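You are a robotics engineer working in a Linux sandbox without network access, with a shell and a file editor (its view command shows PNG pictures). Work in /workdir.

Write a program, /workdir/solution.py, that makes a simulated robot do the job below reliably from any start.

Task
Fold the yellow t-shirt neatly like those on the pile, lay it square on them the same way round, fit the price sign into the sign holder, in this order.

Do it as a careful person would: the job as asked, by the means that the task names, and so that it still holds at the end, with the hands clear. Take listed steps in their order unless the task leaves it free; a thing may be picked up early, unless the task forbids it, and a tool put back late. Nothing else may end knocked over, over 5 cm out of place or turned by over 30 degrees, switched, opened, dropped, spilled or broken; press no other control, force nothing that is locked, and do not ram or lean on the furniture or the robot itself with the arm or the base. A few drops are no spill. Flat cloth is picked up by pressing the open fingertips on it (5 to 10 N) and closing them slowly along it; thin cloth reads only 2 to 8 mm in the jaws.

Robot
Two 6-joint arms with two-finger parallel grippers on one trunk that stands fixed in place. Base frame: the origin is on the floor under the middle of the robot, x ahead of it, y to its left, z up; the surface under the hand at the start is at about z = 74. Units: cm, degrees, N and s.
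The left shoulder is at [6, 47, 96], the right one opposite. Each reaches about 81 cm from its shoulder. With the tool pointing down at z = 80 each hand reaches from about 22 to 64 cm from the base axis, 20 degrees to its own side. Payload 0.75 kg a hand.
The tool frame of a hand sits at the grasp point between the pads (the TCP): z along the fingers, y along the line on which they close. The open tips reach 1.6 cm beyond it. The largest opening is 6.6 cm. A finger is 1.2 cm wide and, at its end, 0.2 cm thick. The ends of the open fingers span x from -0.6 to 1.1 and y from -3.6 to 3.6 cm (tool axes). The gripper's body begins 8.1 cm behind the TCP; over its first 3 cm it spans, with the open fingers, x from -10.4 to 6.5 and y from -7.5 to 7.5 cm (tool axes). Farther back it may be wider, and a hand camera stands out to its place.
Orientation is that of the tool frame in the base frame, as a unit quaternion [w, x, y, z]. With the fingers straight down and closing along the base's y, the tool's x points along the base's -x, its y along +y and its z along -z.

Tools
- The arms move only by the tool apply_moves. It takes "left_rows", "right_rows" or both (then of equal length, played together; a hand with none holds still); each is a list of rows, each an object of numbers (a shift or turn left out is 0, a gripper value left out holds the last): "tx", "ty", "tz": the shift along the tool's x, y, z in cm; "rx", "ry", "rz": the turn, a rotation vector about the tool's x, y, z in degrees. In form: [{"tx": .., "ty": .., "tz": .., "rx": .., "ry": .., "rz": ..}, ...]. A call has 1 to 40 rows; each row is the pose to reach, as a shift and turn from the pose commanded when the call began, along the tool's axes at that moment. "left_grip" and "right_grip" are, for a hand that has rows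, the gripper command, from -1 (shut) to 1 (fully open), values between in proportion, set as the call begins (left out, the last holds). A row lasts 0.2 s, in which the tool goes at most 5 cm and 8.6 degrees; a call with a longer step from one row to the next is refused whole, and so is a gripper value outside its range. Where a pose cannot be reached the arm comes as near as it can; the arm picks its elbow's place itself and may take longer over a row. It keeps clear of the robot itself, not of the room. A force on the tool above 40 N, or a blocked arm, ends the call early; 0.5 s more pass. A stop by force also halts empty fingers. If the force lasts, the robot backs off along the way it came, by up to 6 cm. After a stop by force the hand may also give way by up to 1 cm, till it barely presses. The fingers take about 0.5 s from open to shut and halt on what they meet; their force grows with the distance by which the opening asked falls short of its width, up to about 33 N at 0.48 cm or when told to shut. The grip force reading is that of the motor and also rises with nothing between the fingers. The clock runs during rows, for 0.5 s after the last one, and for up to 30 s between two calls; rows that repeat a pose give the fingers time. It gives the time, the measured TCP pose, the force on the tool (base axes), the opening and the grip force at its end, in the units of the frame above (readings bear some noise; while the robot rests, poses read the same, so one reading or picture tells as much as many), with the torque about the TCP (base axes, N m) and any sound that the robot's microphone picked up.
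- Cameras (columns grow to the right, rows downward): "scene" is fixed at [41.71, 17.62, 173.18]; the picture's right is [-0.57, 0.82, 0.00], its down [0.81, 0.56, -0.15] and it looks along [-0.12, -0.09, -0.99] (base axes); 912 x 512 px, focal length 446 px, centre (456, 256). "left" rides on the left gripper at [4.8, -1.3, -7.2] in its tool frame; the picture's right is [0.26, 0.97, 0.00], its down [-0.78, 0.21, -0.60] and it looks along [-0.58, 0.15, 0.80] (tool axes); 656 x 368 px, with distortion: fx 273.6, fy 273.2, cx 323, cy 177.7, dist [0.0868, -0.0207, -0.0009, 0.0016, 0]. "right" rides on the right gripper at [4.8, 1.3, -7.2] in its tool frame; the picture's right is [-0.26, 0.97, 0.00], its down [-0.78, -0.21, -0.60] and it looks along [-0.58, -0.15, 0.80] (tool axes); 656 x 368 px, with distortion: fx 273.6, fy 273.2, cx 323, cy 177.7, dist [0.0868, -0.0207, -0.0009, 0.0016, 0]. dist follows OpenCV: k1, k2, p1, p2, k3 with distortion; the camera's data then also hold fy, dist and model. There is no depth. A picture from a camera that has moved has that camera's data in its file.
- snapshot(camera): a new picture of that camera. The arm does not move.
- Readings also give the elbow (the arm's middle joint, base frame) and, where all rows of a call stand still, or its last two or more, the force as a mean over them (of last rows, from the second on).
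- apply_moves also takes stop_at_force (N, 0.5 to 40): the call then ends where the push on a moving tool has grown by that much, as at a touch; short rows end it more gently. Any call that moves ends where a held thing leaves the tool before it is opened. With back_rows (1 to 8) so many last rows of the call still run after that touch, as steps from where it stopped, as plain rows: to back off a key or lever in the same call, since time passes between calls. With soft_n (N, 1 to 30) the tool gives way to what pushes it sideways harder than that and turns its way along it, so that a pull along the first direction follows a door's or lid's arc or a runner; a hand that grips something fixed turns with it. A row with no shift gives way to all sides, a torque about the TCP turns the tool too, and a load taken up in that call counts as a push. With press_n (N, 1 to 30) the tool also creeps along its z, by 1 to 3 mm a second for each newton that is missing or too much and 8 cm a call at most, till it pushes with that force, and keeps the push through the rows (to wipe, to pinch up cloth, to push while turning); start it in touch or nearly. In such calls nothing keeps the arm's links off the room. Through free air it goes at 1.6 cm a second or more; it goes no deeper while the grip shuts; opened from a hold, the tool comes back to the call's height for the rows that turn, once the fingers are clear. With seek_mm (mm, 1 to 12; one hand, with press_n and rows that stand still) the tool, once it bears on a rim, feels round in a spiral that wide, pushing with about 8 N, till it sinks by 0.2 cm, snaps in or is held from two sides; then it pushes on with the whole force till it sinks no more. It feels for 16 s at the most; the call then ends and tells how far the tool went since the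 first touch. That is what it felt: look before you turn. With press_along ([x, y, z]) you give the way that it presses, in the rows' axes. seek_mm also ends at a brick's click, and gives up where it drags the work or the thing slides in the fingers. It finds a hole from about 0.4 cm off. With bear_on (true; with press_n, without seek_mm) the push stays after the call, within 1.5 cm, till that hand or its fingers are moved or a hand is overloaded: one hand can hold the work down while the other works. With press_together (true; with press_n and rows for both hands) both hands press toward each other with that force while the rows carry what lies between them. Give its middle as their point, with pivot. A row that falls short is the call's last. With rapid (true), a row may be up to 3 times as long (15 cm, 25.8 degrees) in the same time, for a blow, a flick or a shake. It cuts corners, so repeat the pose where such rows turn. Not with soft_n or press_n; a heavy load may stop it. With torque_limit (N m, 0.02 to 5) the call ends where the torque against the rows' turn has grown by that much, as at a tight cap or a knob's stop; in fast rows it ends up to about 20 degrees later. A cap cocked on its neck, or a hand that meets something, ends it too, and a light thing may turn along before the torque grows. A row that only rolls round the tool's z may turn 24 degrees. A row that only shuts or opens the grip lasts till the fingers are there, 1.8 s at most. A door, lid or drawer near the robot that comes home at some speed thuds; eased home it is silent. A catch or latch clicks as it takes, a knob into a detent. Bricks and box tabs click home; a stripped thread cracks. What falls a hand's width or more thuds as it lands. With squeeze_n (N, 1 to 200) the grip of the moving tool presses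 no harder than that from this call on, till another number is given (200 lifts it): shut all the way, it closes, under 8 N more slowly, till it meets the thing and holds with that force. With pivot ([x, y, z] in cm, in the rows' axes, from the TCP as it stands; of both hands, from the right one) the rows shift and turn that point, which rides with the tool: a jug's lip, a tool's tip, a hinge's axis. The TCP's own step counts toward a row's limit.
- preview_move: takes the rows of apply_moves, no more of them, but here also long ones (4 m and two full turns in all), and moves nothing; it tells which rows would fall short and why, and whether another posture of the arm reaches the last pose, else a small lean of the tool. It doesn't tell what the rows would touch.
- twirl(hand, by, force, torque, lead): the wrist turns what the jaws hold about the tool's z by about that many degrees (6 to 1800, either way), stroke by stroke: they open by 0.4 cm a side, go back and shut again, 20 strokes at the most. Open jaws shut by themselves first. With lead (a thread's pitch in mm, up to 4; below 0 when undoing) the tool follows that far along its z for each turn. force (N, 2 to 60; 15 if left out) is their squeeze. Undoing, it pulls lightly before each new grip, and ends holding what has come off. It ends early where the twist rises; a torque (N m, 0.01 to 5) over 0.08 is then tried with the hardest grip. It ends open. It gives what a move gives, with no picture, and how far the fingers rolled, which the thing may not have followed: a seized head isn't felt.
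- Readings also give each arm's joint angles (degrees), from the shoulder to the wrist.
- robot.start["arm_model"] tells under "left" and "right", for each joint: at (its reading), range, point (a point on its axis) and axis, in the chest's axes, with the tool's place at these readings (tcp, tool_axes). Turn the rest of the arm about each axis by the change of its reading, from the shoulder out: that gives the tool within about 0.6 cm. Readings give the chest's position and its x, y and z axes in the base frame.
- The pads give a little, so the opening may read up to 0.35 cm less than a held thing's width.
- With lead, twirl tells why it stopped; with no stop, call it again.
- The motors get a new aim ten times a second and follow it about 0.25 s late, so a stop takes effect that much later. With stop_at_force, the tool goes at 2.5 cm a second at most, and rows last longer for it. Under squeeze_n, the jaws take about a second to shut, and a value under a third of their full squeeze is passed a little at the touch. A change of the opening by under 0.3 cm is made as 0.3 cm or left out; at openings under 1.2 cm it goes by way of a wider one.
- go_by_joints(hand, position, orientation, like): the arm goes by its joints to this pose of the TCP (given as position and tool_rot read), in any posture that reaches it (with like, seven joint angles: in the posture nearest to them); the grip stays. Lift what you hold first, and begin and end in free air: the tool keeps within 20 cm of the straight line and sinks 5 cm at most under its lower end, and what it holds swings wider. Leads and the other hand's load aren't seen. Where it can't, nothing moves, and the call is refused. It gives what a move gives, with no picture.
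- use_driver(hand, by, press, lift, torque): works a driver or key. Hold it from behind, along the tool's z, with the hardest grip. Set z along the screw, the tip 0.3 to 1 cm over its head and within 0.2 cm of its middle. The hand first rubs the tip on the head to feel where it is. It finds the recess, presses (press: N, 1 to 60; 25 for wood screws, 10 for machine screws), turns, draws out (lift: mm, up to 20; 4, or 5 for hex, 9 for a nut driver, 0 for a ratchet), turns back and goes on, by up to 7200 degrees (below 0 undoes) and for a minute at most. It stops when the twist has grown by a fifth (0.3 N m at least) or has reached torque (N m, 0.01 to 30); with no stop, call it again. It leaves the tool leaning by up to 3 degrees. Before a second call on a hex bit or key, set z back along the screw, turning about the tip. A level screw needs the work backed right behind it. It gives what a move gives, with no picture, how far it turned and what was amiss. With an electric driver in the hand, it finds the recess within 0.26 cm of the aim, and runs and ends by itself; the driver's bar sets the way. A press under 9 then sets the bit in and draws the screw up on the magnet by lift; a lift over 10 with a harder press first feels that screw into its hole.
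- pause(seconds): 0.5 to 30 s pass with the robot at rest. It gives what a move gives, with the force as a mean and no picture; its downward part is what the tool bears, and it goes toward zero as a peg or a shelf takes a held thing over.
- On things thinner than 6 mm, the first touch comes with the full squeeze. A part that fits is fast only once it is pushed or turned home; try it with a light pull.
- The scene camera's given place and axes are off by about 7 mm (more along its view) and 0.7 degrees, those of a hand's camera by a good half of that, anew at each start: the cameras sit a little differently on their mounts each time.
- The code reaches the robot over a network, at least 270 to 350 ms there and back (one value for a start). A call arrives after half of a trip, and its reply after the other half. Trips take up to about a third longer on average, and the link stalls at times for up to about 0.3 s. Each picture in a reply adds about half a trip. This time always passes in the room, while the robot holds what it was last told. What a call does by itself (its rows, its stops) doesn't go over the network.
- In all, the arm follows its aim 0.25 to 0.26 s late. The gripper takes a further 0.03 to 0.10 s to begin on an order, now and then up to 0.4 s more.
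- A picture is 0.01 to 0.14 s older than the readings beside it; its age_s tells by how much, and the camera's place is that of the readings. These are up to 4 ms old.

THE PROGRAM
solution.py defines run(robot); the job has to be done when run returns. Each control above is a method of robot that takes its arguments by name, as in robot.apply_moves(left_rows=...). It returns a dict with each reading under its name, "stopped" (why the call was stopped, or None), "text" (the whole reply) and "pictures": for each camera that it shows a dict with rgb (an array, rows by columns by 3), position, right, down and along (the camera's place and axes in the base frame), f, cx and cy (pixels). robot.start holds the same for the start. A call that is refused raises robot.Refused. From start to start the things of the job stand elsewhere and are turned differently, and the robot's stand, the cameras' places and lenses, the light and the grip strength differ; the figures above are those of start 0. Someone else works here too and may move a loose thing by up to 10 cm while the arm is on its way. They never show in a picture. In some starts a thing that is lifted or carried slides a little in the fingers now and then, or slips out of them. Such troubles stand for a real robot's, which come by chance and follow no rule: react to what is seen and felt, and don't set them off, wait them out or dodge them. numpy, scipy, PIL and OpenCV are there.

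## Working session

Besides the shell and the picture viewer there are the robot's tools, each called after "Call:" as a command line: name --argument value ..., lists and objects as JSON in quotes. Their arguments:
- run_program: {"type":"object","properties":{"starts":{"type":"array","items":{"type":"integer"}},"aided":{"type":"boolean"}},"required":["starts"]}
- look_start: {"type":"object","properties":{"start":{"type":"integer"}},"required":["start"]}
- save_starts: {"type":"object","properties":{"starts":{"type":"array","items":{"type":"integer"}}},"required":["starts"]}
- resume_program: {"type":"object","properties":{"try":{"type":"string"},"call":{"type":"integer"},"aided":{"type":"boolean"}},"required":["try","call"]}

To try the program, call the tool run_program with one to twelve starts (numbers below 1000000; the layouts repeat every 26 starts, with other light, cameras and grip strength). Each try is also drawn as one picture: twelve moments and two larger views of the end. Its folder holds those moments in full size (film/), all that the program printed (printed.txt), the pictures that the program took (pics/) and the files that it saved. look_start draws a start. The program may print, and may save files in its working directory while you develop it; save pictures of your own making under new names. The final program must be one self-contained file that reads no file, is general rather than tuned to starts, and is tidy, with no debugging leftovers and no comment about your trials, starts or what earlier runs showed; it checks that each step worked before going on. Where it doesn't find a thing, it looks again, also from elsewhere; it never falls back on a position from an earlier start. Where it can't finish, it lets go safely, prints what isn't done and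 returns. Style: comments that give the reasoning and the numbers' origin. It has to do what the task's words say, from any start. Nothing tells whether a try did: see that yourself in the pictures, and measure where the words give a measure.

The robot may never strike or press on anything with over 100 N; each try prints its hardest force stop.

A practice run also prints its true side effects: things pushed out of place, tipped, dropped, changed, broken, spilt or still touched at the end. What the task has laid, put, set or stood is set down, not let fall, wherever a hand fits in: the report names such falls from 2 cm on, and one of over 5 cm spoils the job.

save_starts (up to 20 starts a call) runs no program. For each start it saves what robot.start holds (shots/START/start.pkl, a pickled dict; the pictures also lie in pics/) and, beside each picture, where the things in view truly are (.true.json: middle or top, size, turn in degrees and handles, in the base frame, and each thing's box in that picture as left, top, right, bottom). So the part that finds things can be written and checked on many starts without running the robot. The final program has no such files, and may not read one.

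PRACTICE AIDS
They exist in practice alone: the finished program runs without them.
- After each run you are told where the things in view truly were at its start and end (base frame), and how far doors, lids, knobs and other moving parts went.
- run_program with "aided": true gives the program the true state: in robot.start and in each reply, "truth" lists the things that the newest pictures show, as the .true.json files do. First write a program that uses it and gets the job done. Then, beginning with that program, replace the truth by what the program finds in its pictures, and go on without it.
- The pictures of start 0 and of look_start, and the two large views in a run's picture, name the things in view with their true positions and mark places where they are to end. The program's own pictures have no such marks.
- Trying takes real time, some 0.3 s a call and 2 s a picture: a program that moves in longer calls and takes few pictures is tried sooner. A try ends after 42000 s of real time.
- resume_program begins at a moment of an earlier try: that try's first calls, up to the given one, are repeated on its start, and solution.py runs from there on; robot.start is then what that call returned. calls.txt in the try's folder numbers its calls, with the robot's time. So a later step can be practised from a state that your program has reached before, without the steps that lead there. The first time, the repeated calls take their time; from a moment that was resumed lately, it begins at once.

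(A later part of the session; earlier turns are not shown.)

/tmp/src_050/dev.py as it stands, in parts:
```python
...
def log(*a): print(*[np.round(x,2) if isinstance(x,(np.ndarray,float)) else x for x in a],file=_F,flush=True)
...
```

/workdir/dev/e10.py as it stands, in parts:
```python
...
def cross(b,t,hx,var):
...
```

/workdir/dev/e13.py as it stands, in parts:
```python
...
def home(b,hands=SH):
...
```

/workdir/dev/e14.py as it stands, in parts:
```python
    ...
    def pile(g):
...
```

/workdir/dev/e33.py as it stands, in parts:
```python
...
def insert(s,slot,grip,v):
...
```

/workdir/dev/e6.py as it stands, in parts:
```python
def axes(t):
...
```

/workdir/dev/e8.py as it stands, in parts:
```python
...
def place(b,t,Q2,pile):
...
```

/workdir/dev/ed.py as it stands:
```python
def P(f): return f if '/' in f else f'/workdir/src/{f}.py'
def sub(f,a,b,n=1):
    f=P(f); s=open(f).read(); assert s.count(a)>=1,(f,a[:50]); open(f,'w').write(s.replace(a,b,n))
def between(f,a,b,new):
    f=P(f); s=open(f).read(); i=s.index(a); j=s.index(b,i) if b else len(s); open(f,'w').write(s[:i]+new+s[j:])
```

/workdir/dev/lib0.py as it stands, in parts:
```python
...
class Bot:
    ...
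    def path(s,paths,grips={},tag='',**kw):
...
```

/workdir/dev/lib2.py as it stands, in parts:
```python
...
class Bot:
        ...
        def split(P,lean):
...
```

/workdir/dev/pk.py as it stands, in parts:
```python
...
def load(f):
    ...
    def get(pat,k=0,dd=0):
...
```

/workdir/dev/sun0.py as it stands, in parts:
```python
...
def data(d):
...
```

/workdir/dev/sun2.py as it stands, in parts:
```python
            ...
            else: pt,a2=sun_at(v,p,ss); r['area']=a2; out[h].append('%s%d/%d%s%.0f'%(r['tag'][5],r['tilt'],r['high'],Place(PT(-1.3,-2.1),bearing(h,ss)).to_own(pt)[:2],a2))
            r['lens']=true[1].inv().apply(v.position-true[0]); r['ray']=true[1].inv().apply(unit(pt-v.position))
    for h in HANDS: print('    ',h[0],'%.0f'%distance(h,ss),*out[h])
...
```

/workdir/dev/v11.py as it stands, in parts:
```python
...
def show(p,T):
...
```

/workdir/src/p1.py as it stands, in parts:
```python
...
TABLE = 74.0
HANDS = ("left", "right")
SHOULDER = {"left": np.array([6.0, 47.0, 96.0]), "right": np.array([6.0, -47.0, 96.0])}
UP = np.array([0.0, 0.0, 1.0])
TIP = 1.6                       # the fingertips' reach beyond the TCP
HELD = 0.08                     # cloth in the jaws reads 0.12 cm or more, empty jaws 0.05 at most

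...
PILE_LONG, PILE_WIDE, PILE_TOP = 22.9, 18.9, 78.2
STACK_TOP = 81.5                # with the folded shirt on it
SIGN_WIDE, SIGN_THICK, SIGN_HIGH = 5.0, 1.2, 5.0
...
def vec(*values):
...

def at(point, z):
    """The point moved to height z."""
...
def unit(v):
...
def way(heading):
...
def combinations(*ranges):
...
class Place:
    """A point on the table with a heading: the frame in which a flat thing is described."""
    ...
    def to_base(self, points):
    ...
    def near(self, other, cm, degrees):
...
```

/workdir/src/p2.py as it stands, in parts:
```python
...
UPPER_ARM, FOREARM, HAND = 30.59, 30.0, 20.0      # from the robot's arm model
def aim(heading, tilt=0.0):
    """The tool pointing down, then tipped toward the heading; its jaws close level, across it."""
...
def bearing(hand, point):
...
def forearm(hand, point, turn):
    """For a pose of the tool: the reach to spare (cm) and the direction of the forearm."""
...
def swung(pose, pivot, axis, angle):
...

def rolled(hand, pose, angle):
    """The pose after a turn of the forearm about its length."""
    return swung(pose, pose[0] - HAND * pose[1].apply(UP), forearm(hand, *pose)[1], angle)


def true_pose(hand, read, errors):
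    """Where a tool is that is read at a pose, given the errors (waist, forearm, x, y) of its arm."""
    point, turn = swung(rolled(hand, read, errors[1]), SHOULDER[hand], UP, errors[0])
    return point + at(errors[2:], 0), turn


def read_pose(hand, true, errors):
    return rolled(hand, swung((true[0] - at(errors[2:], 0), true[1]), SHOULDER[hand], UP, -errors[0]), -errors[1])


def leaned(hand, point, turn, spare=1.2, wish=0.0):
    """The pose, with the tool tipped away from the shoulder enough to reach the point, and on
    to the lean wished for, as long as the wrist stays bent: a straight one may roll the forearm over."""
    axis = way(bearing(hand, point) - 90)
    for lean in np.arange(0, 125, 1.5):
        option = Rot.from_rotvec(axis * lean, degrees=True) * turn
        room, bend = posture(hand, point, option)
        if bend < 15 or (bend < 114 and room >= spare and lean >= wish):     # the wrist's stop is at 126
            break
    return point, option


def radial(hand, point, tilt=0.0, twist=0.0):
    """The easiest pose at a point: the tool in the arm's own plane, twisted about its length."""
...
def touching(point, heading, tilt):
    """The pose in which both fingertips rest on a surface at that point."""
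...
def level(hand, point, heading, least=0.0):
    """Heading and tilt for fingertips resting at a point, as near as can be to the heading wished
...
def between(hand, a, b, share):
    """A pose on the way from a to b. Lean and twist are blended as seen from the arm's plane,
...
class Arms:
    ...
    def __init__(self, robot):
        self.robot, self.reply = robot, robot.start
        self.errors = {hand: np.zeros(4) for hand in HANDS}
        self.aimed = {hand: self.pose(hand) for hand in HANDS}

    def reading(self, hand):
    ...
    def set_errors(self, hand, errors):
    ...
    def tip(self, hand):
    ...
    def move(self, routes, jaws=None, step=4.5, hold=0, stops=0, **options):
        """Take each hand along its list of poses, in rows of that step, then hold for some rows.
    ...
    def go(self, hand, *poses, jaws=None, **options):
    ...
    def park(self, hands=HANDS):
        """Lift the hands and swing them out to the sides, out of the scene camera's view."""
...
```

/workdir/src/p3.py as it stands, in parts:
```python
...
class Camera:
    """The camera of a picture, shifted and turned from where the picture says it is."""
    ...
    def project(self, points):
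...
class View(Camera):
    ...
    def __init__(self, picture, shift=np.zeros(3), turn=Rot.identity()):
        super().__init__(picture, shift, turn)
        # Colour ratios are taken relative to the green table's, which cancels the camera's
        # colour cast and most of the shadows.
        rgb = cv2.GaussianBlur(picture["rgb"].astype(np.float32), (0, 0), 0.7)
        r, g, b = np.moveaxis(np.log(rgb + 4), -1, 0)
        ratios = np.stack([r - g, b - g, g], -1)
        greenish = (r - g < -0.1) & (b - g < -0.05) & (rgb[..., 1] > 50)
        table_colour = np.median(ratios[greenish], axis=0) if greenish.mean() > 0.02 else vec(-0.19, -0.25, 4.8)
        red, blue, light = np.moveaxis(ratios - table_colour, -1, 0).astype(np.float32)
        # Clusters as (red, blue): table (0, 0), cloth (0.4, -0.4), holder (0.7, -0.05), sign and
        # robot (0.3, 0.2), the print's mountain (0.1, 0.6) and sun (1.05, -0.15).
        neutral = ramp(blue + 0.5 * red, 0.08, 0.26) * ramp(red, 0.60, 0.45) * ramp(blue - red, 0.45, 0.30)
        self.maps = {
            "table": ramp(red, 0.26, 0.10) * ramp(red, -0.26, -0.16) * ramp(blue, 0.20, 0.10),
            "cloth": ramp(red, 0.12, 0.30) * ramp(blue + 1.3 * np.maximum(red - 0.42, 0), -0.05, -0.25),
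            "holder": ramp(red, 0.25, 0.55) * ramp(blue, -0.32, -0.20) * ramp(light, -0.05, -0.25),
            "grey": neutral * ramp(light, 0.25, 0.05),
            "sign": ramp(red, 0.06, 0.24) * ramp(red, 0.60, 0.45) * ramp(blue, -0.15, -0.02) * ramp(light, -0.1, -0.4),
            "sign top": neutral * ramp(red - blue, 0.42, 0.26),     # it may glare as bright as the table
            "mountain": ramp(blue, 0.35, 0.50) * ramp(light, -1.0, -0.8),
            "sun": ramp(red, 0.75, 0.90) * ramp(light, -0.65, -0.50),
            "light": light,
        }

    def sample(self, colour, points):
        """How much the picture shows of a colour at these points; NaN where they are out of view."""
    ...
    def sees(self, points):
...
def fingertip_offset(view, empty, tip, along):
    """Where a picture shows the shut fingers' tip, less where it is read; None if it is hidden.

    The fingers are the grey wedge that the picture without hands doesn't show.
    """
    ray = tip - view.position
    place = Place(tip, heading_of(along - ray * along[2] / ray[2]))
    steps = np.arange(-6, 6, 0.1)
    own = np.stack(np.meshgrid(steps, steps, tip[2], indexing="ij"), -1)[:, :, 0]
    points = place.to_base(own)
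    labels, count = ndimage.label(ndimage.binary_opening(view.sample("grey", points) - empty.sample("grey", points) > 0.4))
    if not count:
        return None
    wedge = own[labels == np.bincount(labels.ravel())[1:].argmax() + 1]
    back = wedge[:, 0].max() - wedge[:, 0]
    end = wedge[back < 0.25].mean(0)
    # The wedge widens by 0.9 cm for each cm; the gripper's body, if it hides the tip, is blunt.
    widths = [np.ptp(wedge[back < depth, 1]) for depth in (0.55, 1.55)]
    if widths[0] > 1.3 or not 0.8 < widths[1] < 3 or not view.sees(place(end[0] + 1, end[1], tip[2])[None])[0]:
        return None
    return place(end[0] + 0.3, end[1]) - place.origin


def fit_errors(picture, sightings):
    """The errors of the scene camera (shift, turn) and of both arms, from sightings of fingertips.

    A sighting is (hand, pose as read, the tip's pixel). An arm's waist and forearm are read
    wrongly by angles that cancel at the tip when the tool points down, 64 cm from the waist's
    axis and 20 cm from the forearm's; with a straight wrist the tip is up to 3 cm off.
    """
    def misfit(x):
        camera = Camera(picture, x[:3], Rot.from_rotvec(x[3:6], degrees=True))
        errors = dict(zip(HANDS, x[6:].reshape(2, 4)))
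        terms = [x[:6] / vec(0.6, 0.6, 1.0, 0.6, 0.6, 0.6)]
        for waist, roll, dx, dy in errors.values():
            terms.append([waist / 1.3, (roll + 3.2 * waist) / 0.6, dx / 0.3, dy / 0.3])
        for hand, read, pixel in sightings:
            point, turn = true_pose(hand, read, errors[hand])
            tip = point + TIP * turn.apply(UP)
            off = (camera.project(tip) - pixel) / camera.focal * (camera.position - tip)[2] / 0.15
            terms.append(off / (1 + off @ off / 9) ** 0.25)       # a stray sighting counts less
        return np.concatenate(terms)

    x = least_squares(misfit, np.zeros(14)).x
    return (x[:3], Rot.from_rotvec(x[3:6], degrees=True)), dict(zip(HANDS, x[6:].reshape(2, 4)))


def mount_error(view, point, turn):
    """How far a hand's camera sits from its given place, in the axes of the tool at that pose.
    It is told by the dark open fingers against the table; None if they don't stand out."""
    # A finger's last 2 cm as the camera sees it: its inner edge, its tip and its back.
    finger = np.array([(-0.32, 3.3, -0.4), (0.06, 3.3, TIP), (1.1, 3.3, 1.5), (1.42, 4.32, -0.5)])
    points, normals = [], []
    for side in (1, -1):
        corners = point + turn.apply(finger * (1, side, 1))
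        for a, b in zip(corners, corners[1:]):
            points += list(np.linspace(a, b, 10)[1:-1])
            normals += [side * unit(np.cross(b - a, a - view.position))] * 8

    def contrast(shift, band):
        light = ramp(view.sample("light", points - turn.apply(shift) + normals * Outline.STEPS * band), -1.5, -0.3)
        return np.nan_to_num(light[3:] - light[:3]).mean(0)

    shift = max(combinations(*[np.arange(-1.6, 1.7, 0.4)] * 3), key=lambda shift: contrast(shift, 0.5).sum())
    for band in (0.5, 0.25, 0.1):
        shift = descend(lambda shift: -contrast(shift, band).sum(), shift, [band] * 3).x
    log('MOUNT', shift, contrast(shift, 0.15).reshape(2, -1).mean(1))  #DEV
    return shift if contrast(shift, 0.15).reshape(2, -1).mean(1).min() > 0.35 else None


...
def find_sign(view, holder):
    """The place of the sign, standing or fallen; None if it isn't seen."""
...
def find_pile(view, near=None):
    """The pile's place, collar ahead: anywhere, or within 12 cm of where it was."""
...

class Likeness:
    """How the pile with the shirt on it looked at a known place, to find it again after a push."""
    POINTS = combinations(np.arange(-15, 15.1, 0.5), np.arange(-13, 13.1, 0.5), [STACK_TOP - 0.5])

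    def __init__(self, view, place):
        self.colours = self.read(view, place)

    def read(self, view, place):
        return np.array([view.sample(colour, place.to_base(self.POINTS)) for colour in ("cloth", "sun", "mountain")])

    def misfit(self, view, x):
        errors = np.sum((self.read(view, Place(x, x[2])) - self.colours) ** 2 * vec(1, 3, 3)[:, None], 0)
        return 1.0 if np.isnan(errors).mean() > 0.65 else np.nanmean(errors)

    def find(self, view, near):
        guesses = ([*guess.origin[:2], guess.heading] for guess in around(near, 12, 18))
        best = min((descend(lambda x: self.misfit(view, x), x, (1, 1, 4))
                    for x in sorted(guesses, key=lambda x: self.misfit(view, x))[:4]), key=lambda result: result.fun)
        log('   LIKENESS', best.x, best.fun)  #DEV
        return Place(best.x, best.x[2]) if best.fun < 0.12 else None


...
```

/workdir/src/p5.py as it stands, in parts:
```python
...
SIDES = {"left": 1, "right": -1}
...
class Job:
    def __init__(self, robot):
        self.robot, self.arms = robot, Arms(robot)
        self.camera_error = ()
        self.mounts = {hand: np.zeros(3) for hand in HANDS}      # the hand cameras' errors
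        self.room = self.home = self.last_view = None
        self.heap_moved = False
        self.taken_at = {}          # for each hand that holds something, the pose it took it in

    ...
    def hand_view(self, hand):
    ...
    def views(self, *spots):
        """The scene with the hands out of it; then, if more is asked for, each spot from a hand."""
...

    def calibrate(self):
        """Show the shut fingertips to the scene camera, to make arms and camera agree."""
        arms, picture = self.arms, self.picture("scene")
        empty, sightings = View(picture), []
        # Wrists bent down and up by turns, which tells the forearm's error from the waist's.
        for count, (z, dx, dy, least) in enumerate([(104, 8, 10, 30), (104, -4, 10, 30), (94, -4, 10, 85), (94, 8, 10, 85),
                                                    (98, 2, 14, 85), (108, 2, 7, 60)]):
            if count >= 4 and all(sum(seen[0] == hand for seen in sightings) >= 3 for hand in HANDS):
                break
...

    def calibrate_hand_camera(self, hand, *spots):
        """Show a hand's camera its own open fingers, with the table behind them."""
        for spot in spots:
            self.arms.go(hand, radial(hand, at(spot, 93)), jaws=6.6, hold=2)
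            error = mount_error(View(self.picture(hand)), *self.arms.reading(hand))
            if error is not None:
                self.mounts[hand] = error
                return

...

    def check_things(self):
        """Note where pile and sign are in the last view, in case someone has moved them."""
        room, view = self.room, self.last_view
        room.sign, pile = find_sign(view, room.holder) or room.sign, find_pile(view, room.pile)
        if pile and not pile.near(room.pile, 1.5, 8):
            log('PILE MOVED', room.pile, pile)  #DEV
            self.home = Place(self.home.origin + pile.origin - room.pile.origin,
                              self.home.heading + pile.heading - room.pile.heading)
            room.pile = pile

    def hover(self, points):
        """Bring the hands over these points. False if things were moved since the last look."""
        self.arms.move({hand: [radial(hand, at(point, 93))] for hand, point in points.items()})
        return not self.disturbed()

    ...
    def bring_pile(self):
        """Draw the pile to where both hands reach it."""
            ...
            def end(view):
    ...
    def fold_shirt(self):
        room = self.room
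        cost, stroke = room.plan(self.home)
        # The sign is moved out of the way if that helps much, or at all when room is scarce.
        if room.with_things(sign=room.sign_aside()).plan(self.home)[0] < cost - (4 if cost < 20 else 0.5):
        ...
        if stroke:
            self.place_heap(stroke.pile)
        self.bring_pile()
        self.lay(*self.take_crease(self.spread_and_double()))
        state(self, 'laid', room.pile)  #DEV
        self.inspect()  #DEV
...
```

```bash
cd /workdir && python3 - <<'E'
import sys; sys.path.insert(0,'dev')
from ed import *
sub('/workdir/dev/sun2.py',"            r['lens']=","            t=[t for t in S[r['n']]['truth'].get('folded yellow t-shirt',[]) if t['centre'][2]>76]; r['PT']=(vec(*t[0]['centre']),t[0]['yaw']+90) if t else None\n            r['lens']=")
E
python3 dev/sun2.py 052 >/dev/null; cat > dev/sun3.py <<'E'
import sys; sys.path.insert(0,'/workdir/dev')
from sun0 import *
D=pickle.load(open('/tmp/sun052.pkl','rb'))
def full(h,read,e):
    """e: waist, forearm roll, shoulder, elbow, wrist offsets (deg, + lifts)"""
    p,t=read; fa=forearm(h,p,t)[1]; w=p-HAND*t.apply(UP); el=w-FOREARM*fa; ax=way(bearing(h,w)-90)
    wa=np.cross(t.apply(UP),fa); wa=unit(wa)*np.sign(wa@ax) if np.linalg.norm(wa)>0.15 else ax
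    pose=swung(read,w,wa,e[4]); pose=swung(pose,w,fa,e[1]); pose=swung(pose,el,ax,e[3]); pose=swung(pose,SHOULDER[h],ax,e[2]); return swung(pose,SHOULDER[h],UP,e[0])
def low(pose,half): 
    return (pose[0]+pose[1].apply([(x,y,z) for x,z in((1.1,1.5),(0.06,1.6)) for y in(-half,half)]))[:,2].min()
def hit(o,d,z): return o+d*(z-o[2])/d[2]
def ok(r): return r['tag'].startswith('look') and ('holder' in r['tag'] or (r['area']>2.9 and not(r['high']==10 and r['tilt']>36) and r['PT'] is not None))
def res(d,x,G,detail=False):
    cam=Camera(d['pic'],x[:3],Rot.from_rotvec(x[3:6],degrees=True)); E=dict(zip(HANDS,x[6:].reshape(2,5))); o={'pr':[x[:6]/vec(.6,.6,1,.6,.6,.6),x[6:]/np.tile(vec(2,6,2,3,4),2)],'s':[],'l':[],'t':[],'a':[],'h':[]}
    for (h,read,px,q,j),bg in zip(d['sight'],d['bg']):
        if bg<0.1: p,t=full(h,read,E[h]); tip=p+(TIP+G[3])*t.apply(UP)+G[4]*t.apply([1,0,0]); o['s'].append((cam.project(tip)-px)/cam.focal*(cam.position-tip)[2]/0.12)
    for r in d['R']:
        h=r['hand']
        if r['tag']=='touch table': o['t'].append([(low(full(h,r['read'],E[h]),0.5)-TABLE-G[5])/0.06])
        elif ok(r):
            p,t=full(h,r['read'],E[h])
            if 'holder' in r['tag']: o['h'].append((hit(p+t.apply(r['lens']),t.apply(r['ray']),75.6)-d['HT'])[:2]/0.15)
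            else: o['l'].append((hit(p+t.apply(r['lens']),t.apply(r['ray']),G[2])-Place(*r['PT'])(*G[:2]))[:2]/0.15)
    for px,P in((d['sunpx'],Place(*d['PT'])(*G[:3])),(d['hpx'],d['HT'])): o['a'].append((cam.project(P)-px)/cam.focal*(cam.position-P)[2]/0.15)
    if detail: return {k:np.sqrt(np.mean(np.concatenate(v)**2)).round(1).item() for k,v in o.items()}
    return np.concatenate([np.concatenate(v) for v in o.values()])
if __name__=='__main__':
    G=vec(-1.2,-2.3,77.6,0,0,0); X={n:np.zeros(16) for n in D}
    for it in range(4):
        A=[];B=[];C=[]
        for n,d in D.items():
            f=res(d,X[n],G); w=(1+f**2/9)**-0.4 if it else np.ones(len(f)); A.append(np.stack([(res(d,X[n]+.01*e,G)-f)/.01*w for e in np.eye(16)],1)); B.append(np.stack([(res(d,X[n],G+.01*e)-f)/.01*w for e in np.eye(len(G))],1)); C.append(f*w)
        from scipy.linalg import block_diag
        s=np.linalg.lstsq(np.c_[block_diag(*A),np.vstack(B)],-np.concatenate(C),rcond=None)[0]; G=G+s[-len(G):]
        for i,n in enumerate(D): X[n]=X[n]+s[16*i:16*i+16]
    print('G',G)
    for n,d in D.items(): print('%2d'%(n%26),X[n][:6],X[n][6:11],X[n][11:],res(d,X[n],G,True))
    E=np.array([X[n][6:] for n in D]).reshape(-1,5); print(E.mean(0),E.std(0)); print(np.corrcoef(E.T)); u,s,v=np.linalg.svd(E-E.mean(0)); print(s/np.sqrt(len(E))); print(v)
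    pickle.dump((G,X),open('/tmp/fit052.pkl','wb'))
E
python3 dev/sun3.py
```

```text
G [-1.18 -2.12 77.39  0.08  0.25  0.16]
 1 [ 0.14  0.28 -0.47 -0.58 -0.22  0.09] [-0.54 -0.24  1.62 -2.53  4.35] [ 0.04 -0.02  0.39 -0.52  0.86] {'pr': 0.5, 's': 0.7, 'l': 1.2, 't': 0.7, 'a': 0.4, 'h': 0.8}
 2 [ 0.03 -0.28  0.37 -0.46 -0.04  0.63] [ 0.16  1.46  0.32 -0.62 -0.04] [-0.13 -0.20 -0.25  0.37 -0.44] {'pr': 0.4, 's': 0.5, 'l': 1.0, 't': 0.6, 'a': 0.3, 'h': 0.7}
 4 [ 0.28  1.01 -2.33 -1.06 -0.35  0.18] [-0.41  2.06  0.53 -0.93  0.34] [-2.34  6.93  1.16 -0.89 -0.70] {'pr': 1.0, 's': 1.1, 'l': 0.7, 't': 0.4, 'a': 0.7, 'h': 0.8}
 5 [-0.24 -0.06 -0.41  0.04  0.12 -0.14] [ 0.11 -0.11  0.52 -0.69  0.22] [ 1.62 -2.41  0.53 -0.48  2.19] {'pr': 0.3, 's': 0.4, 'l': 1.0, 't': 0.4, 'a': 0.6, 'h': 1.9}
 8 [ 1.00 -0.16 -0.41  0.21 -0.10 -0.15] [ 0.97 -2.85  1.25 -1.65  1.69] [ 1.31 -3.55 -0.66  0.70  0.14] {'pr': 0.6, 's': 0.7, 'l': 1.1, 't': 0.9, 'a': 0.7, 'h': 0.6}
10 [ 0.15  0.18 -0.06 -0.00 -0.04  0.24] [-0.64  2.55 -0.05  0.40 -0.97] [ 0.57 -0.49 -0.01  0.00  1.05] {'pr': 0.2, 's': 0.8, 'l': 0.5, 't': 0.8, 'a': 0.2, 'h': 0.2}
12 [-0.23  0.23 -0.43  0.41  0.24  0.10] [-1.19  3.46  0.12  0.00  0.43] [-0.03  0.97  0.59 -0.82  1.41] {'pr': 0.4, 's': 0.5, 'l': 0.8, 't': 0.5, 'a': 0.3, 'h': 0.9}
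16 [-0.73 -0.06  0.49 -0.37 -0.01  0.13] [ 0.20  0.35  0.14  0.04 -1.38] [ 1.19 -3.50 -0.10 -0.27  1.12] {'pr': 0.4, 's': 0.9, 'l': 0.6, 't': 0.4, 'a': 0.4, 'h': 0.8}
18 [ 0.10 -0.16 -0.62 -0.34  0.34  0.14] [ 0.46 -0.81  0.88 -1.15  0.93] [-0.09  0.69  0.31 -0.20  0.08] {'pr': 0.3, 's': 0.4, 'l': 0.7, 't': 0.5, 'a': 0.2, 'h': 0.9}
19 [-0.63  0.37 -0.84  0.64 -0.17  0.32] [ 0.29  0.83 -0.03  0.52 -1.89] [ 0.80 -2.90 -0.26  0.16 -0.32] {'pr': 0.5, 's': 0.4, 'l': 0.9, 't': 0.5, 'a': 0.4, 'h': 0.7}
23 [-0.04 -0.38 -0.08 -0.02  0.02 -0.75] [-0.10  0.39  1.07 -1.64  2.11] [-0.06  0.45  0.29  0.29 -0.76] {'pr': 0.4, 's': 0.7, 'l': 0.9, 't': 0.7, 'a': 0.6, 'h': 0.4}
25 [ 0.33 -0.64 -0.37 -0.15 -0.22  0.09] [-1.34  2.54  0.40 -0.71  2.37] [ 0.53  0.06  0.80 -0.96  1.69] {'pr': 0.5, 's': 0.8, 'l': 1.2, 't': 0.9, 'a': 0.3, 'h': 1.8}
[ 0.06  0.24  0.40 -0.48  0.60] [ 0.86  2.32  0.53  0.76  1.37]
[[ 1.00 -0.93 -0.30  0.16  0.09]
 [-0.93  1.00  0.26 -0.06 -0.24]
 [-0.30  0.26  1.00 -0.93  0.60]
 [ 0.16 -0.06 -0.93  1.00 -0.77]
 [ 0.09 -0.24  0.60 -0.77  1.00]]
[ 2.48  1.53  0.49  0.28  0.12]
[[ 0.32 -0.93 -0.05  0.00  0.17]
 [-0.11  0.10  0.28 -0.45  0.83]
 [ 0.16 -0.06  0.56 -0.63 -0.50]
 [ 0.92  0.34  0.05  0.13  0.14]
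 [-0.12 -0.06  0.78  0.61  0.06]]
```

```bash
cd /workdir && cat > dev/sun4.py <<'E'
import sys; sys.path.insert(0,'/workdir/dev')
from sun3 import *
G,X=pickle.load(open('/tmp/fit052.pkl','rb'))
E=np.array([X[n][6:] for n in D]).reshape(-1,5)
def tiperr(h,pt,tilt,e):
    r=touching(pt,bearing(h,pt),tilt); p,t=full(h,r,e); return p+TIP*t.apply(UP)-r[0]-TIP*r[1].apply(UP)
if __name__=='__main__':
  for r,z in((30,75),(40,75),(48,75),(55,75),(59,75),(40,90),(50,90),(30,108)):
    a=np.array([tiperr('left',SHOULDER['left']+vec(r,0,z-96),0,e) for e in E]); print(r,z,a.mean(0),a.std(0))
def obs(d,x):
    cam=Camera(d['pic'],x[:3],Rot.from_rotvec(x[3:6],degrees=True)); EE=dict(zip(HANDS,x[6:].reshape(2,5))); o=[]
    def back(px,z): return hit(cam.position,np.array([*((px-cam.centre)/cam.focal),1])@cam.axes,z)
    o.append(('P',x[:6]/vec(.5,.5,.9,.5,.5,.5)))
    for h in HANDS:
        o.append(('P',EE[h]/vec(1.2,3.5,.8,1.2,2)))
        o.append(('P',tiperr(h,SHOULDER[h]+vec(50,0,-21),0,EE[h])/vec(.3,.3,.12)))
    for (h,read,px,q,j),bg in zip(d['sight'],d['bg']):
        if bg<0.1: p,t=full(h,read,EE[h]); tip=p+t.apply([.25,0,TIP+.08]); o.append(('S',(back(px,tip[2])-tip)[:2]/0.12))
    low_tilt={h:min(r['tilt'] for r in d['R'] if r['hand']==h and r['tag']=='look sun') for h in HANDS}
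    for r in d['R']:
        h=r['hand']
        if r['tag']=='touch table': o.append(('T' if r['tilt']>=40 else 't',[(low(full(h,r['read'],EE[h]),0.5)-TABLE-G[5])/0.07]))
        elif ok(r):
            p,t=full(h,r['read'],EE[h])
            if 'holder' in r['tag']: o.append(('H',(hit(p+t.apply(r['lens']),t.apply(r['ray']),75.6)-back(d['hpx'],75.6))[:2]/0.22))
            else:
                mv=Place(*r['PT'])(*G[:2])-Place(*d['PT'])(*G[:2])
                k='R' if 'rolled' in r['tag'] else 'U' if r['high']==10 else ('L' if h=='left' else 'M') if r['tilt']==low_tilt[h] else 'N'
                o.append((k,(hit(p+t.apply(r['lens']),t.apply(r['ray']),G[2])-mv-back(d['sunpx'],G[2]))[:2]/0.18))
    return o
def Q(d,x):
    cam=Camera(d['pic'],x[:3],Rot.from_rotvec(x[3:6],degrees=True)); c0=Camera(d['pic']); EE=dict(zip(HANDS,x[6:].reshape(2,5))); P=Place(*d['PT'])
    def ce(p): px=c0.project(p); return (hit(cam.position,np.array([*((px-cam.centre)/cam.focal),1])@cam.axes,p[2])-p)
    hem=Place(vec(d['HT'][0]-3,max(P.origin[1]+30,26),0),-10); o=[]
    for h,s in(('left',1),('right',-1)):
        p=hem(22,14*s,75); o.append((ce(hem(0,0,74))-tiperr(h,p,level(h,p,bearing(h,p))[1],EE[h]))[:1])
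    for h,s,ti in(('left',-8.7,45),('right',8.7,35)):
        p=P(s,-4.7,79); o.append(ce(P(-2,4,79))-tiperr(h,p,level(h,p,bearing(h,p),ti)[1],EE[h]))
    return np.concatenate(o)
if __name__=='__main__':
  LIN={}
  for n,d in D.items():
    x0=X[n]; o=obs(d,x0); keys=np.concatenate([[k]*len(v) for k,v in o]); f=lambda x:np.concatenate([v for k,v in obs(d,x)]); f0=f(x0); q0=Q(d,x0)
    LIN[n]=keys,f0,np.stack([(f(x0+.01*e)-f0)/.01 for e in np.eye(16)],1),np.stack([(Q(d,x0+.01*e)-q0)/.01 for e in np.eye(16)],1)
  print('            seamL seamR | near xyz | far xyz')
  for sub in 'P PS PSH PSM PSLM PSHLM PSLMN PSHLMN PST PSTt PSHT PSHTt PSHLMT PSHLMR PLMN PHLMN PHLMNT PSHLMNRUTt'.split():
    e=[];c=[]
    for n,(keys,f0,J,JQ) in LIN.items():
        m=np.isin(keys,list(sub)); e.append(JQ@np.linalg.lstsq(J[m],-f0[m],rcond=None)[0]); c.append(np.diag(JQ@np.linalg.inv(J[m].T@J[m])@JQ.T))
    print(sub.ljust(11),np.sqrt(np.mean(np.square(e),0)),'cov',np.sqrt(np.mean(c,0)))
E
python3 dev/sun4.py
```

```text
30 75 [-0.02  0.08  0.09] [ 0.30  0.18  0.12]
40 75 [ 0.01  0.10  0.12] [ 0.30  0.23  0.16]
48 75 [ 0.05  0.12  0.15] [ 0.30  0.28  0.20]
55 75 [ 0.10  0.14  0.17] [ 0.32  0.32  0.23]
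59 75 [ 0.14  0.15  0.18] [ 0.36  0.34  0.24]
40 90 [-0.00  0.12  0.07] [ 0.32  0.33  0.15]
50 90 [ 0.04  0.14  0.12] [ 0.32  0.32  0.19]
30 108 [-0.01  0.12 -0.02] [ 0.35  0.48  0.18]
            seamL seamR | near xyz | far xyz
P           [ 0.66  0.74  0.76  0.81  0.55  0.62  1.01  0.42] cov [ 1.09  1.20  1.22  1.13  0.28  1.10  1.16  0.25]
PS          [ 0.37  0.32  0.31  0.41  0.38  0.33  0.51  0.45] cov [ 0.31  0.29  0.29  0.26  0.23  0.24  0.24  0.20]
PSH         [ 0.33  0.17  0.24  0.36  0.38  0.16  0.24  0.21] cov [ 0.28  0.24  0.26  0.24  0.23  0.16  0.19  0.15]
PSM         [ 0.30  0.22  0.26  0.27  0.38  0.10  0.13  0.25] cov [ 0.28  0.24  0.26  0.23  0.23  0.13  0.14  0.15]
PSLM        [ 0.24  0.21  0.15  0.12  0.15  0.09  0.14  0.24] cov [ 0.22  0.24  0.17  0.14  0.11  0.13  0.14  0.15]
PSHLM       [ 0.23  0.16  0.15  0.12  0.15  0.07  0.11  0.16] cov [ 0.21  0.22  0.16  0.14  0.11  0.12  0.13  0.14]
PSLMN       [ 0.26  0.21  0.15  0.10  0.14  0.05  0.12  0.14] cov [ 0.21  0.23  0.17  0.13  0.11  0.12  0.12  0.10]
PSHLMN      [ 0.24  0.18  0.14  0.11  0.14  0.05  0.11  0.13] cov [ 0.21  0.21  0.16  0.13  0.11  0.11  0.12  0.09]
PST         [ 0.20  0.13  0.34  0.33  0.24  0.22  0.32  0.04] cov [ 0.26  0.27  0.27  0.24  0.16  0.22  0.22  0.07]
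PSTt        [ 0.19  0.13  0.31  0.32  0.14  0.21  0.32  0.05] cov [ 0.26  0.27  0.27  0.24  0.14  0.21  0.22  0.06]
PSHT        [ 0.18  0.13  0.25  0.28  0.22  0.13  0.22  0.03] cov [ 0.24  0.23  0.25  0.22  0.16  0.16  0.19  0.07]
PSHTt       [ 0.18  0.13  0.25  0.27  0.13  0.12  0.22  0.03] cov [ 0.24  0.23  0.25  0.22  0.14  0.16  0.19  0.06]
PSHLMT      [ 0.20  0.14  0.15  0.09  0.08  0.07  0.12  0.03] cov [ 0.20  0.21  0.16  0.13  0.09  0.11  0.13  0.07]
PSHLMR      [ 0.22  0.14  0.07  0.04  0.10  0.07  0.13  0.17] cov [ 0.20  0.21  0.12  0.10  0.10  0.10  0.12  0.13]
PLMN        [ 0.49  0.39  0.18  0.30  0.27  0.18  0.18  0.23] cov [ 0.48  0.43  0.36  0.29  0.15  0.21  0.18  0.16]
PHLMN       [ 0.39  0.31  0.19  0.30  0.27  0.12  0.18  0.19] cov [ 0.42  0.34  0.35  0.28  0.15  0.18  0.18  0.15]
PHLMNT      [ 0.41  0.27  0.16  0.24  0.11  0.08  0.18  0.05] cov [ 0.40  0.33  0.33  0.26  0.10  0.13  0.16  0.07]
PSHLMNRUTt  [ 0.18  0.12  0.09  0.05  0.05  0.06  0.14  0.03] cov [ 0.18  0.19  0.11  0.09  0.07  0.08  0.10  0.05]
```

```bash
cd /workdir && cp -r src /tmp/src_052 && mkdir -p /tmp/old && cat src/p1.py src/p2.py src/p3.py > /tmp/old/p123.py && python3 - <<'E'
import sys; sys.path.insert(0,'dev')
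from ed import *
sub('p1','STACK_TOP = 81.5 ','PRINT_TOP = 77.3                # the print lies in a hollow of the pile\'s top\nSTACK_TOP = 81.5 ')
between('p2','def rolled(hand','def leaned(','''def true_pose(hand, read, errors):
    """Where a tool is that is read at a pose, given by how many degrees its arm's joints are read
    wrongly: the waist, shoulder, elbow, forearm and wrist."""
    along, lengthwise = read[1].apply(UP), forearm(hand, *read)[1]
    wrist = read[0] - HAND * along
    across, bend = way(bearing(hand, wrist) - 90), np.cross(along, lengthwise)
    # A straight wrist doesn't tell how its axis lies; the arm then keeps it about level.
    joints = [(SHOULDER[hand], UP), (SHOULDER[hand], across), (wrist - FOREARM * lengthwise, across),
              (wrist, lengthwise), (wrist, unit(bend * (bend @ across) + 0.02 * across))]
    for (pivot, axis), error in zip(joints[::-1], errors[::-1]):
        read = swung(read, pivot, axis, error)
    return read


def read_pose(hand, true, errors):
    point, turn = true
    for _ in range(3):
        got = true_pose(hand, (point, turn), errors)
        point, turn = point + true[0] - got[0], turn * got[1].inv() * true[1]
    return point, turn


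''')
sub('p2','np.zeros(4) for hand','np.zeros(5) for hand')
between('p3','def fit_errors(','def mount_error(','''class Sighting(NamedTuple):
    """A point that the scene camera shows at a pixel. A hand, read at a pose, has it at a place in
    its tool's frame, or else sees it from there along a ray, on the pile's print."""
    hand: str
    read: tuple
    pixel: np.ndarray
    place: np.ndarray
    ray: np.ndarray = None

    def point(self, errors):
        point, turn = true_pose(self.hand, self.read, errors[self.hand])
        point = point + turn.apply(self.place)
        if self.ray is None:
            return point
        return point + turn.apply(self.ray) * (PRINT_TOP - point[2]) / turn.apply(self.ray)[2]


def fit_errors(picture, sightings):
    """The errors of the scene camera (shift, turn) and of both arms' joints, from sightings.

    Each term is divided by its usual size, as measured. An arm's errors nearly cancel at the tip
    when the tool points down at the table; with a straight wrist the tip is up to 3 cm off.
    """
    def misfit(x):
        camera = Camera(picture, x[:3], Rot.from_rotvec(x[3:6], degrees=True))
        errors = dict(zip(HANDS, x[6:].reshape(2, 5)))
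        terms = [x[:6] / vec(0.5, 0.5, 0.9, 0.5, 0.5, 0.5)]
        for hand in HANDS:
            down = (at(SHOULDER[hand] + 45 * way(0), TABLE + TIP), aim(0))
            terms += [errors[hand] / vec(1.2, 3.5, 0.8, 1.2, 2.0), (true_pose(hand, down, errors[hand])[0] - down[0]) / vec(0.3, 0.3, 0.12)]
        for sighting in sightings:
            point = sighting.point(errors)
            off = (camera.project(point) - sighting.pixel) / camera.focal * (camera.position - point)[2] / 0.15
            terms.append(off / (1 + off @ off / 9) ** 0.25)       # a stray sighting counts less
        return np.concatenate(terms)

    x = least_squares(misfit, np.zeros(16), diff_step=None, ftol=1e-4).x
    log('MISFIT', misfit(x)[22:] * 0.15)  #DEV
    return (x[:3], Rot.from_rotvec(x[3:6], degrees=True)), dict(zip(HANDS, x[6:].reshape(2, 5)))


'''.replace(' diff_step=None,',''))
sub('p3','''    if widths[0] > 1.3 or not 0.8 < widths[1] < 3 or not view.sees(place(end[0] + 1, end[1], tip[2])[None])[0]:
        return None
''','''    # In front of the robot's own grey, the wedge seems to end too soon.
    beyond = empty.sample("grey", place.to_base(end + combinations(np.arange(0.3, 1.6, 0.15), np.arange(-1, 1.1, 0.15), [0])))
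    if widths[0] > 1.3 or not 0.8 < widths[1] < 3 or not beyond.mean() < 0.1:
        return None
''')
sub('p3','''class Likeness:''','''def find_sun(view, near):
    """The middle of the sun on the pile's print, near that point; None unless all its 6 cm2 show."""
    points = at(near, PRINT_TOP) + combinations(*[np.arange(-4, 4, 0.1)] * 2, [0])
    red = np.where(view.sample("light", points) > -1.2, view.sample("red", points), -1)
    sun = points[red > (np.percentile(red, 75) + np.percentile(red, 99.3)) / 2]
    log('SUN', len(sun) / 100, sun.mean(0) - near if len(sun) else None)  #DEV
    return sun.mean(0) if 400 < len(sun) < 900 and all(view.sees(sun + 0.2 * way(heading)).all() for heading in range(0, 360, 90)) else None


class Likeness:''')
sub('p3','''            "light": light,
''','''            "red": red,
            "light": light,
''')
between('p5','    def calibrate(self):','    def calibrate_hand_camera','''    def adjust(self, sightings):
        """Make arms and scene camera agree on these sightings, and on the earlier ones."""
        self.sightings += sightings
        self.camera_error, errors = fit_errors(self.robot.start["pictures"]["scene"], self.sightings)
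        log('CAL', len(self.sightings), self.camera_error[0], self.camera_error[1].as_rotvec(degrees=True), *errors.values())  #DEV
        for hand in HANDS:
            self.arms.set_errors(hand, errors[hand])

    def calibrate(self):
        """Show the shut fingertips to the scene camera."""
        arms, empty, sightings = self.arms, self.scene(), []
        # Wrists bent down and up by turns, which tells the errors of the joints apart.
        for z, dx, dy, least in [(104, 8, 10, 30), (104, -4, 10, 30), (94, -4, 10, 85), (94, 8, 10, 85), (98, 2, 14, 85), (108, 2, 7, 60)]:
            axis = empty.axes[2]
            middle = np.clip(empty.position + axis * (z - empty.position[2]) / axis[2], (36, -6, z), (46, 12, z))
            poses = {}
            for hand, side in SIDES.items():
                point = middle + vec(dx, dy * side, 0)
                # Seen from less than 60 degrees off its length, the gripper hides its fingertips.
                tilts = [tilt for tilt in range(least, 90, 5)
                         if aim(bearing(hand, point), tilt).apply(UP) @ unit(point - empty.position) < 0.5]
                poses[hand] = leaned(hand, point, aim(bearing(hand, point), min(tilts, default=90)))
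            arms.move({hand: [pose] for hand, pose in poses.items()}, dict.fromkeys(HANDS, 0), hold=2)
            view = self.scene()
            for hand in HANDS:
                point, turn = arms.reading(hand)
                tip = point + turn.apply(FINGERS_END)
                offset = fingertip_offset(view, empty, tip, turn.apply(UP))
                if offset is not None:
                    sightings.append(Sighting(hand, (point, turn), view.project(tip + offset), FINGERS_END))
        self.adjust(sightings)

    def calibrate_on_pile(self):
        """Look closely at the sun on the pile with each hand, tipped as it is for its pinch there."""
        arms, room = self.arms, self.room
        spot = room.pile(-1, -2.35)
        self.calibrate_hand_camera("left", *[spot - back * way(bearing("left", spot)) for back in (15, 8, 35)])
        for _ in range(2):
            scene = next(self.views())
            self.check_things()
            sun, sightings = find_sun(scene, room.pile(-1, -2.35)), []
            if sun is None:
                return
            for hand, tilt in (("left", 45), ("right", 0), ("right", 45)):
                spot = sun + 4.5 * UP - way(bearing(hand, sun)) * tilt / 15       # a tipped hand looks farther ahead
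                point, turn = touching(spot, *level(hand, spot, bearing(hand, spot), tilt))
                arms.park([other for other in HANDS if other != hand])
                arms.go(hand, leaned(hand, point + 9 * UP, turn), jaws=6.6)
                arms.go(hand, leaned(hand, point, turn, 0.6), step=2, hold=2)
                view, (point, turn) = self.hand_view(hand), arms.pose(hand)
                seen = find_sun(view, sun)
                if seen is not None:
                    sightings.append(Sighting(hand, arms.reading(hand), scene.project(sun),
                                              *turn.inv().apply([view.position - point, seen - view.position])))
            after = find_sun(next(self.views()), sun)
            if after is not None and np.linalg.norm(after - sun) < 0.25:          # else someone has moved the pile
                self.adjust(sightings)
                self.note_pile(find_pile(next(self.views()), room.pile) or room.pile)
                return

''')
sub('p5','''        self.camera_error = ()
''','''        self.sightings, self.camera_error = [], ()
''')
between('p5','    def check_things(self):','    def hover(','''    def note_pile(self, pile):
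        """The pile is at that place without the robot's doing, so its home goes with it."""
        old, self.room.pile = self.room.pile, pile
        self.home = Place(self.home.origin + pile.origin - old.origin, self.home.heading + pile.heading - old.heading)

    def check_things(self):
        """Note where pile and sign are in the last view, in case someone has moved them."""
        room, view = self.room, self.last_view
        room.sign, pile = find_sign(view, room.holder) or room.sign, find_pile(view, room.pile)
        if pile and not pile.near(room.pile, 1.5, 8):
            log('PILE MOVED', room.pile, pile)  #DEV
            self.note_pile(pile)

''')
sub('p5','''        self.bring_pile()
''','''        self.bring_pile()
        self.calibrate_on_pile()
''')
sub('p1','HELD = 0.08 ','FINGERS_END = np.array([0.25, 0.0, TIP + 0.1])   # in the tool\'s frame, as the scene camera sees it\nHELD = 0.08 ')
E
grep -n "def cut_up" -A22 src/p2.py | head -3; cat dev/mock.py | head -60; python3 - <<'E'
import pickle,json,glob
s=pickle.load(open('/workdir/shots/26/start.pkl','rb')); print({k:v for k,v in s['pictures']['scene'].items() if k!='rgb'})
for f in sorted(glob.glob('/workdir/runs/052_start235/pics/*_scene.json'))[:3]: print(json.load(open(f)))
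E
```

```text
194:    def cut_up(self, routes, step, keep_in_reach):
195-        rows = {hand: [] for hand in routes}
196-        last = dict(self.aimed)
"""kinematic dry run of solution.py: catches code errors and over-long rows"""
import sys,os,json,pickle,runpy,copy,numpy as np
from scipy.spatial.transform import Rotation as Rot
class Refused(Exception): pass
class Mock:
    Refused=Refused
    def __init__(s,n):
        s.start=pickle.load(open(f'/workdir/shots/{n}/start.pkl','rb')); T={}
        for c in ('scene','left','right'):
            for t in json.load(open(f'/workdir/shots/{n}/pics/000_{c}.true.json'))['things']: T[(t['name'],str(t.get('centre')))]=t
        import glob; sys.path.insert(0,'/workdir/dev'); from tops import load
        for d in sorted(glob.glob(f'/workdir/runs/0[2-9][0-9]_start{n}')):
            F=sorted(glob.glob(d+'/pics/*_scene.png'))
            if int(d.split('/')[-1][:3]) in (23,24,25,26) and len(F)>1: s.start['pictures']['scene']=load(F[1])
        s.start['truth']=list(T.values()); s.st={k:v for k,v in s.start.items() if k not in('pictures','arm_model')}; s.st['text']=''
    def apply_moves(s,**k):
        st=s.st=dict(s.st); f=3 if k.get('rapid') else 1; L=set()
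        for h in('left','right'):
            if h+'_rows' not in k: continue
            rows=k[h+'_rows']; assert 1<=len(rows)<=40; L.add(len(rows))
            q=st[h+'_tool_rot']; R=Rot.from_quat([*q[1:],q[0]]); t0=np.zeros(3); r0=Rot.identity()
            for r in rows:
                t=np.array([r.get(a,0) for a in('tx','ty','tz')]); rr=Rot.from_rotvec([r.get(a,0) for a in('rx','ry','rz')],degrees=True)
                assert np.linalg.norm(t-t0)<=5*f+1e-3,('step',h,t-t0); assert np.degrees((r0.inv()*rr).magnitude())<=8.6*f+1e-3,('turn',h,np.degrees((r0.inv()*rr).magnitude()))
                t0,r0=t,rr
            st[h+'_position']=np.round(np.array(st[h+'_position'])+R.apply(t0),2).tolist(); q=(R*r0).as_quat(); st[h+'_tool_rot']=[q[3],*q[:3]]
            if h+'_grip' in k: assert -1<=k[h+'_grip']<=1; st[h+'_opening']=round(max(1.0,(k[h+'_grip']+1)*3.3),2); st[h+'_grip_force']=20*(k[h+'_grip']<-.99)
        assert len(L)==1; st['clock']=round(st['clock']+L.pop()*.2+.9,1)
        return dict(st,pictures={})
    def snapshot(s,camera): return dict(s.st,pictures={camera:s.start['pictures'][camera]})
    def go_by_joints(s,hand,position,orientation,like):
        s.st=dict(s.st); s.st[hand+'_position']=position; s.st[hand+'_tool_rot']=orientation; return dict(s.st,pictures={})
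    def pause(s,seconds): return dict(s.st,pictures={})
def patch(G):
    Job,Place,fp=G['Job'],G['Place'],G['find_pile']
    G['find_flat']=lambda v,g:g; G['find_doubled']=lambda v,g:g
    G['find_pile']=lambda v,near=None: near or fp(v); G['Likeness'].find=lambda s,v,near: near; G['fit_closely']=lambda v,p,*l:(p,l[0])
    sh,fs=Job.slide_heap,Job.find_shirt
    def slide(s,m,sp,goal):
        cloth=s.find_shirt(); sh(s,m,sp,goal); r,l=sp['right'],sp['left']; s.fake=goal+Rot.from_euler('z',-100-G['heading_of'](r-l),degrees=True).apply(cloth-r)
    def find(s):
        if hasattr(s,'fake'): s.look_again(); return s.fake
        s.look_again(); return G['loose_cloth'](s.last_view,s.home)
    Job.slide_heap,Job.find_shirt=slide,find; Job.calibrate=lambda s:None; Job.disturbed=lambda s:False
if __name__=='__main__':
    os.makedirs('/tmp/mock',exist_ok=True); os.chdir('/tmp/mock')
    for n in sys.argv[1:]:
        m=Mock(int(n)); G={}; exec(compile(open('/workdir/solution.py').read(),'solution.py','exec'),G); patch(G); G['run'](m)
        print(n,'ok',m.st['clock'],[l.strip() for l in open('log.txt') if 'REACH' in l or 'Error' in l or 'GAP' in l] if os.path.exists('log.txt') else '')
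{'position': array([  2.29,  -2.71, 204.99]), 'right': array([ 0.4917, -0.8707,  0.    ]), 'down': array([-0.8349, -0.4715, -0.284 ]), 'along': array([ 0.2473,  0.1396, -0.9588]), 'f': 676.5, 'cx': 456.0, 'cy': 256.0, 'age_s': 0.028}
{'position': [45.85, 20.47, 172.25], 'right': [-0.8139, 0.5811, 0.0], 'down': [0.5703, 0.7988, -0.1914], 'along': [-0.1112, -0.1558, -0.9815], 'f': 472.5, 'cx': 456.0, 'cy': 256.0, 'age_s': 0.103}
{'position': [45.85, 20.47, 172.25], 'right': [-0.8139, 0.5811, 0.0], 'down': [0.5703, 0.7988, -0.1914], 'along': [-0.1112, -0.1558, -0.9815], 'f': 472.5, 'cx': 456.0, 'cy': 256.0, 'age_s': 0.109}
{'position': [45.85, 20.47, 172.25], 'right': [-0.8139, 0.5811, 0.0], 'down': [0.5703, 0.7988, -0.1914], 'along': [-0.1112, -0.1558, -0.9815], 'f': 472.5, 'cx': 456.0, 'cy': 256.0, 'age_s': 0.075}
```

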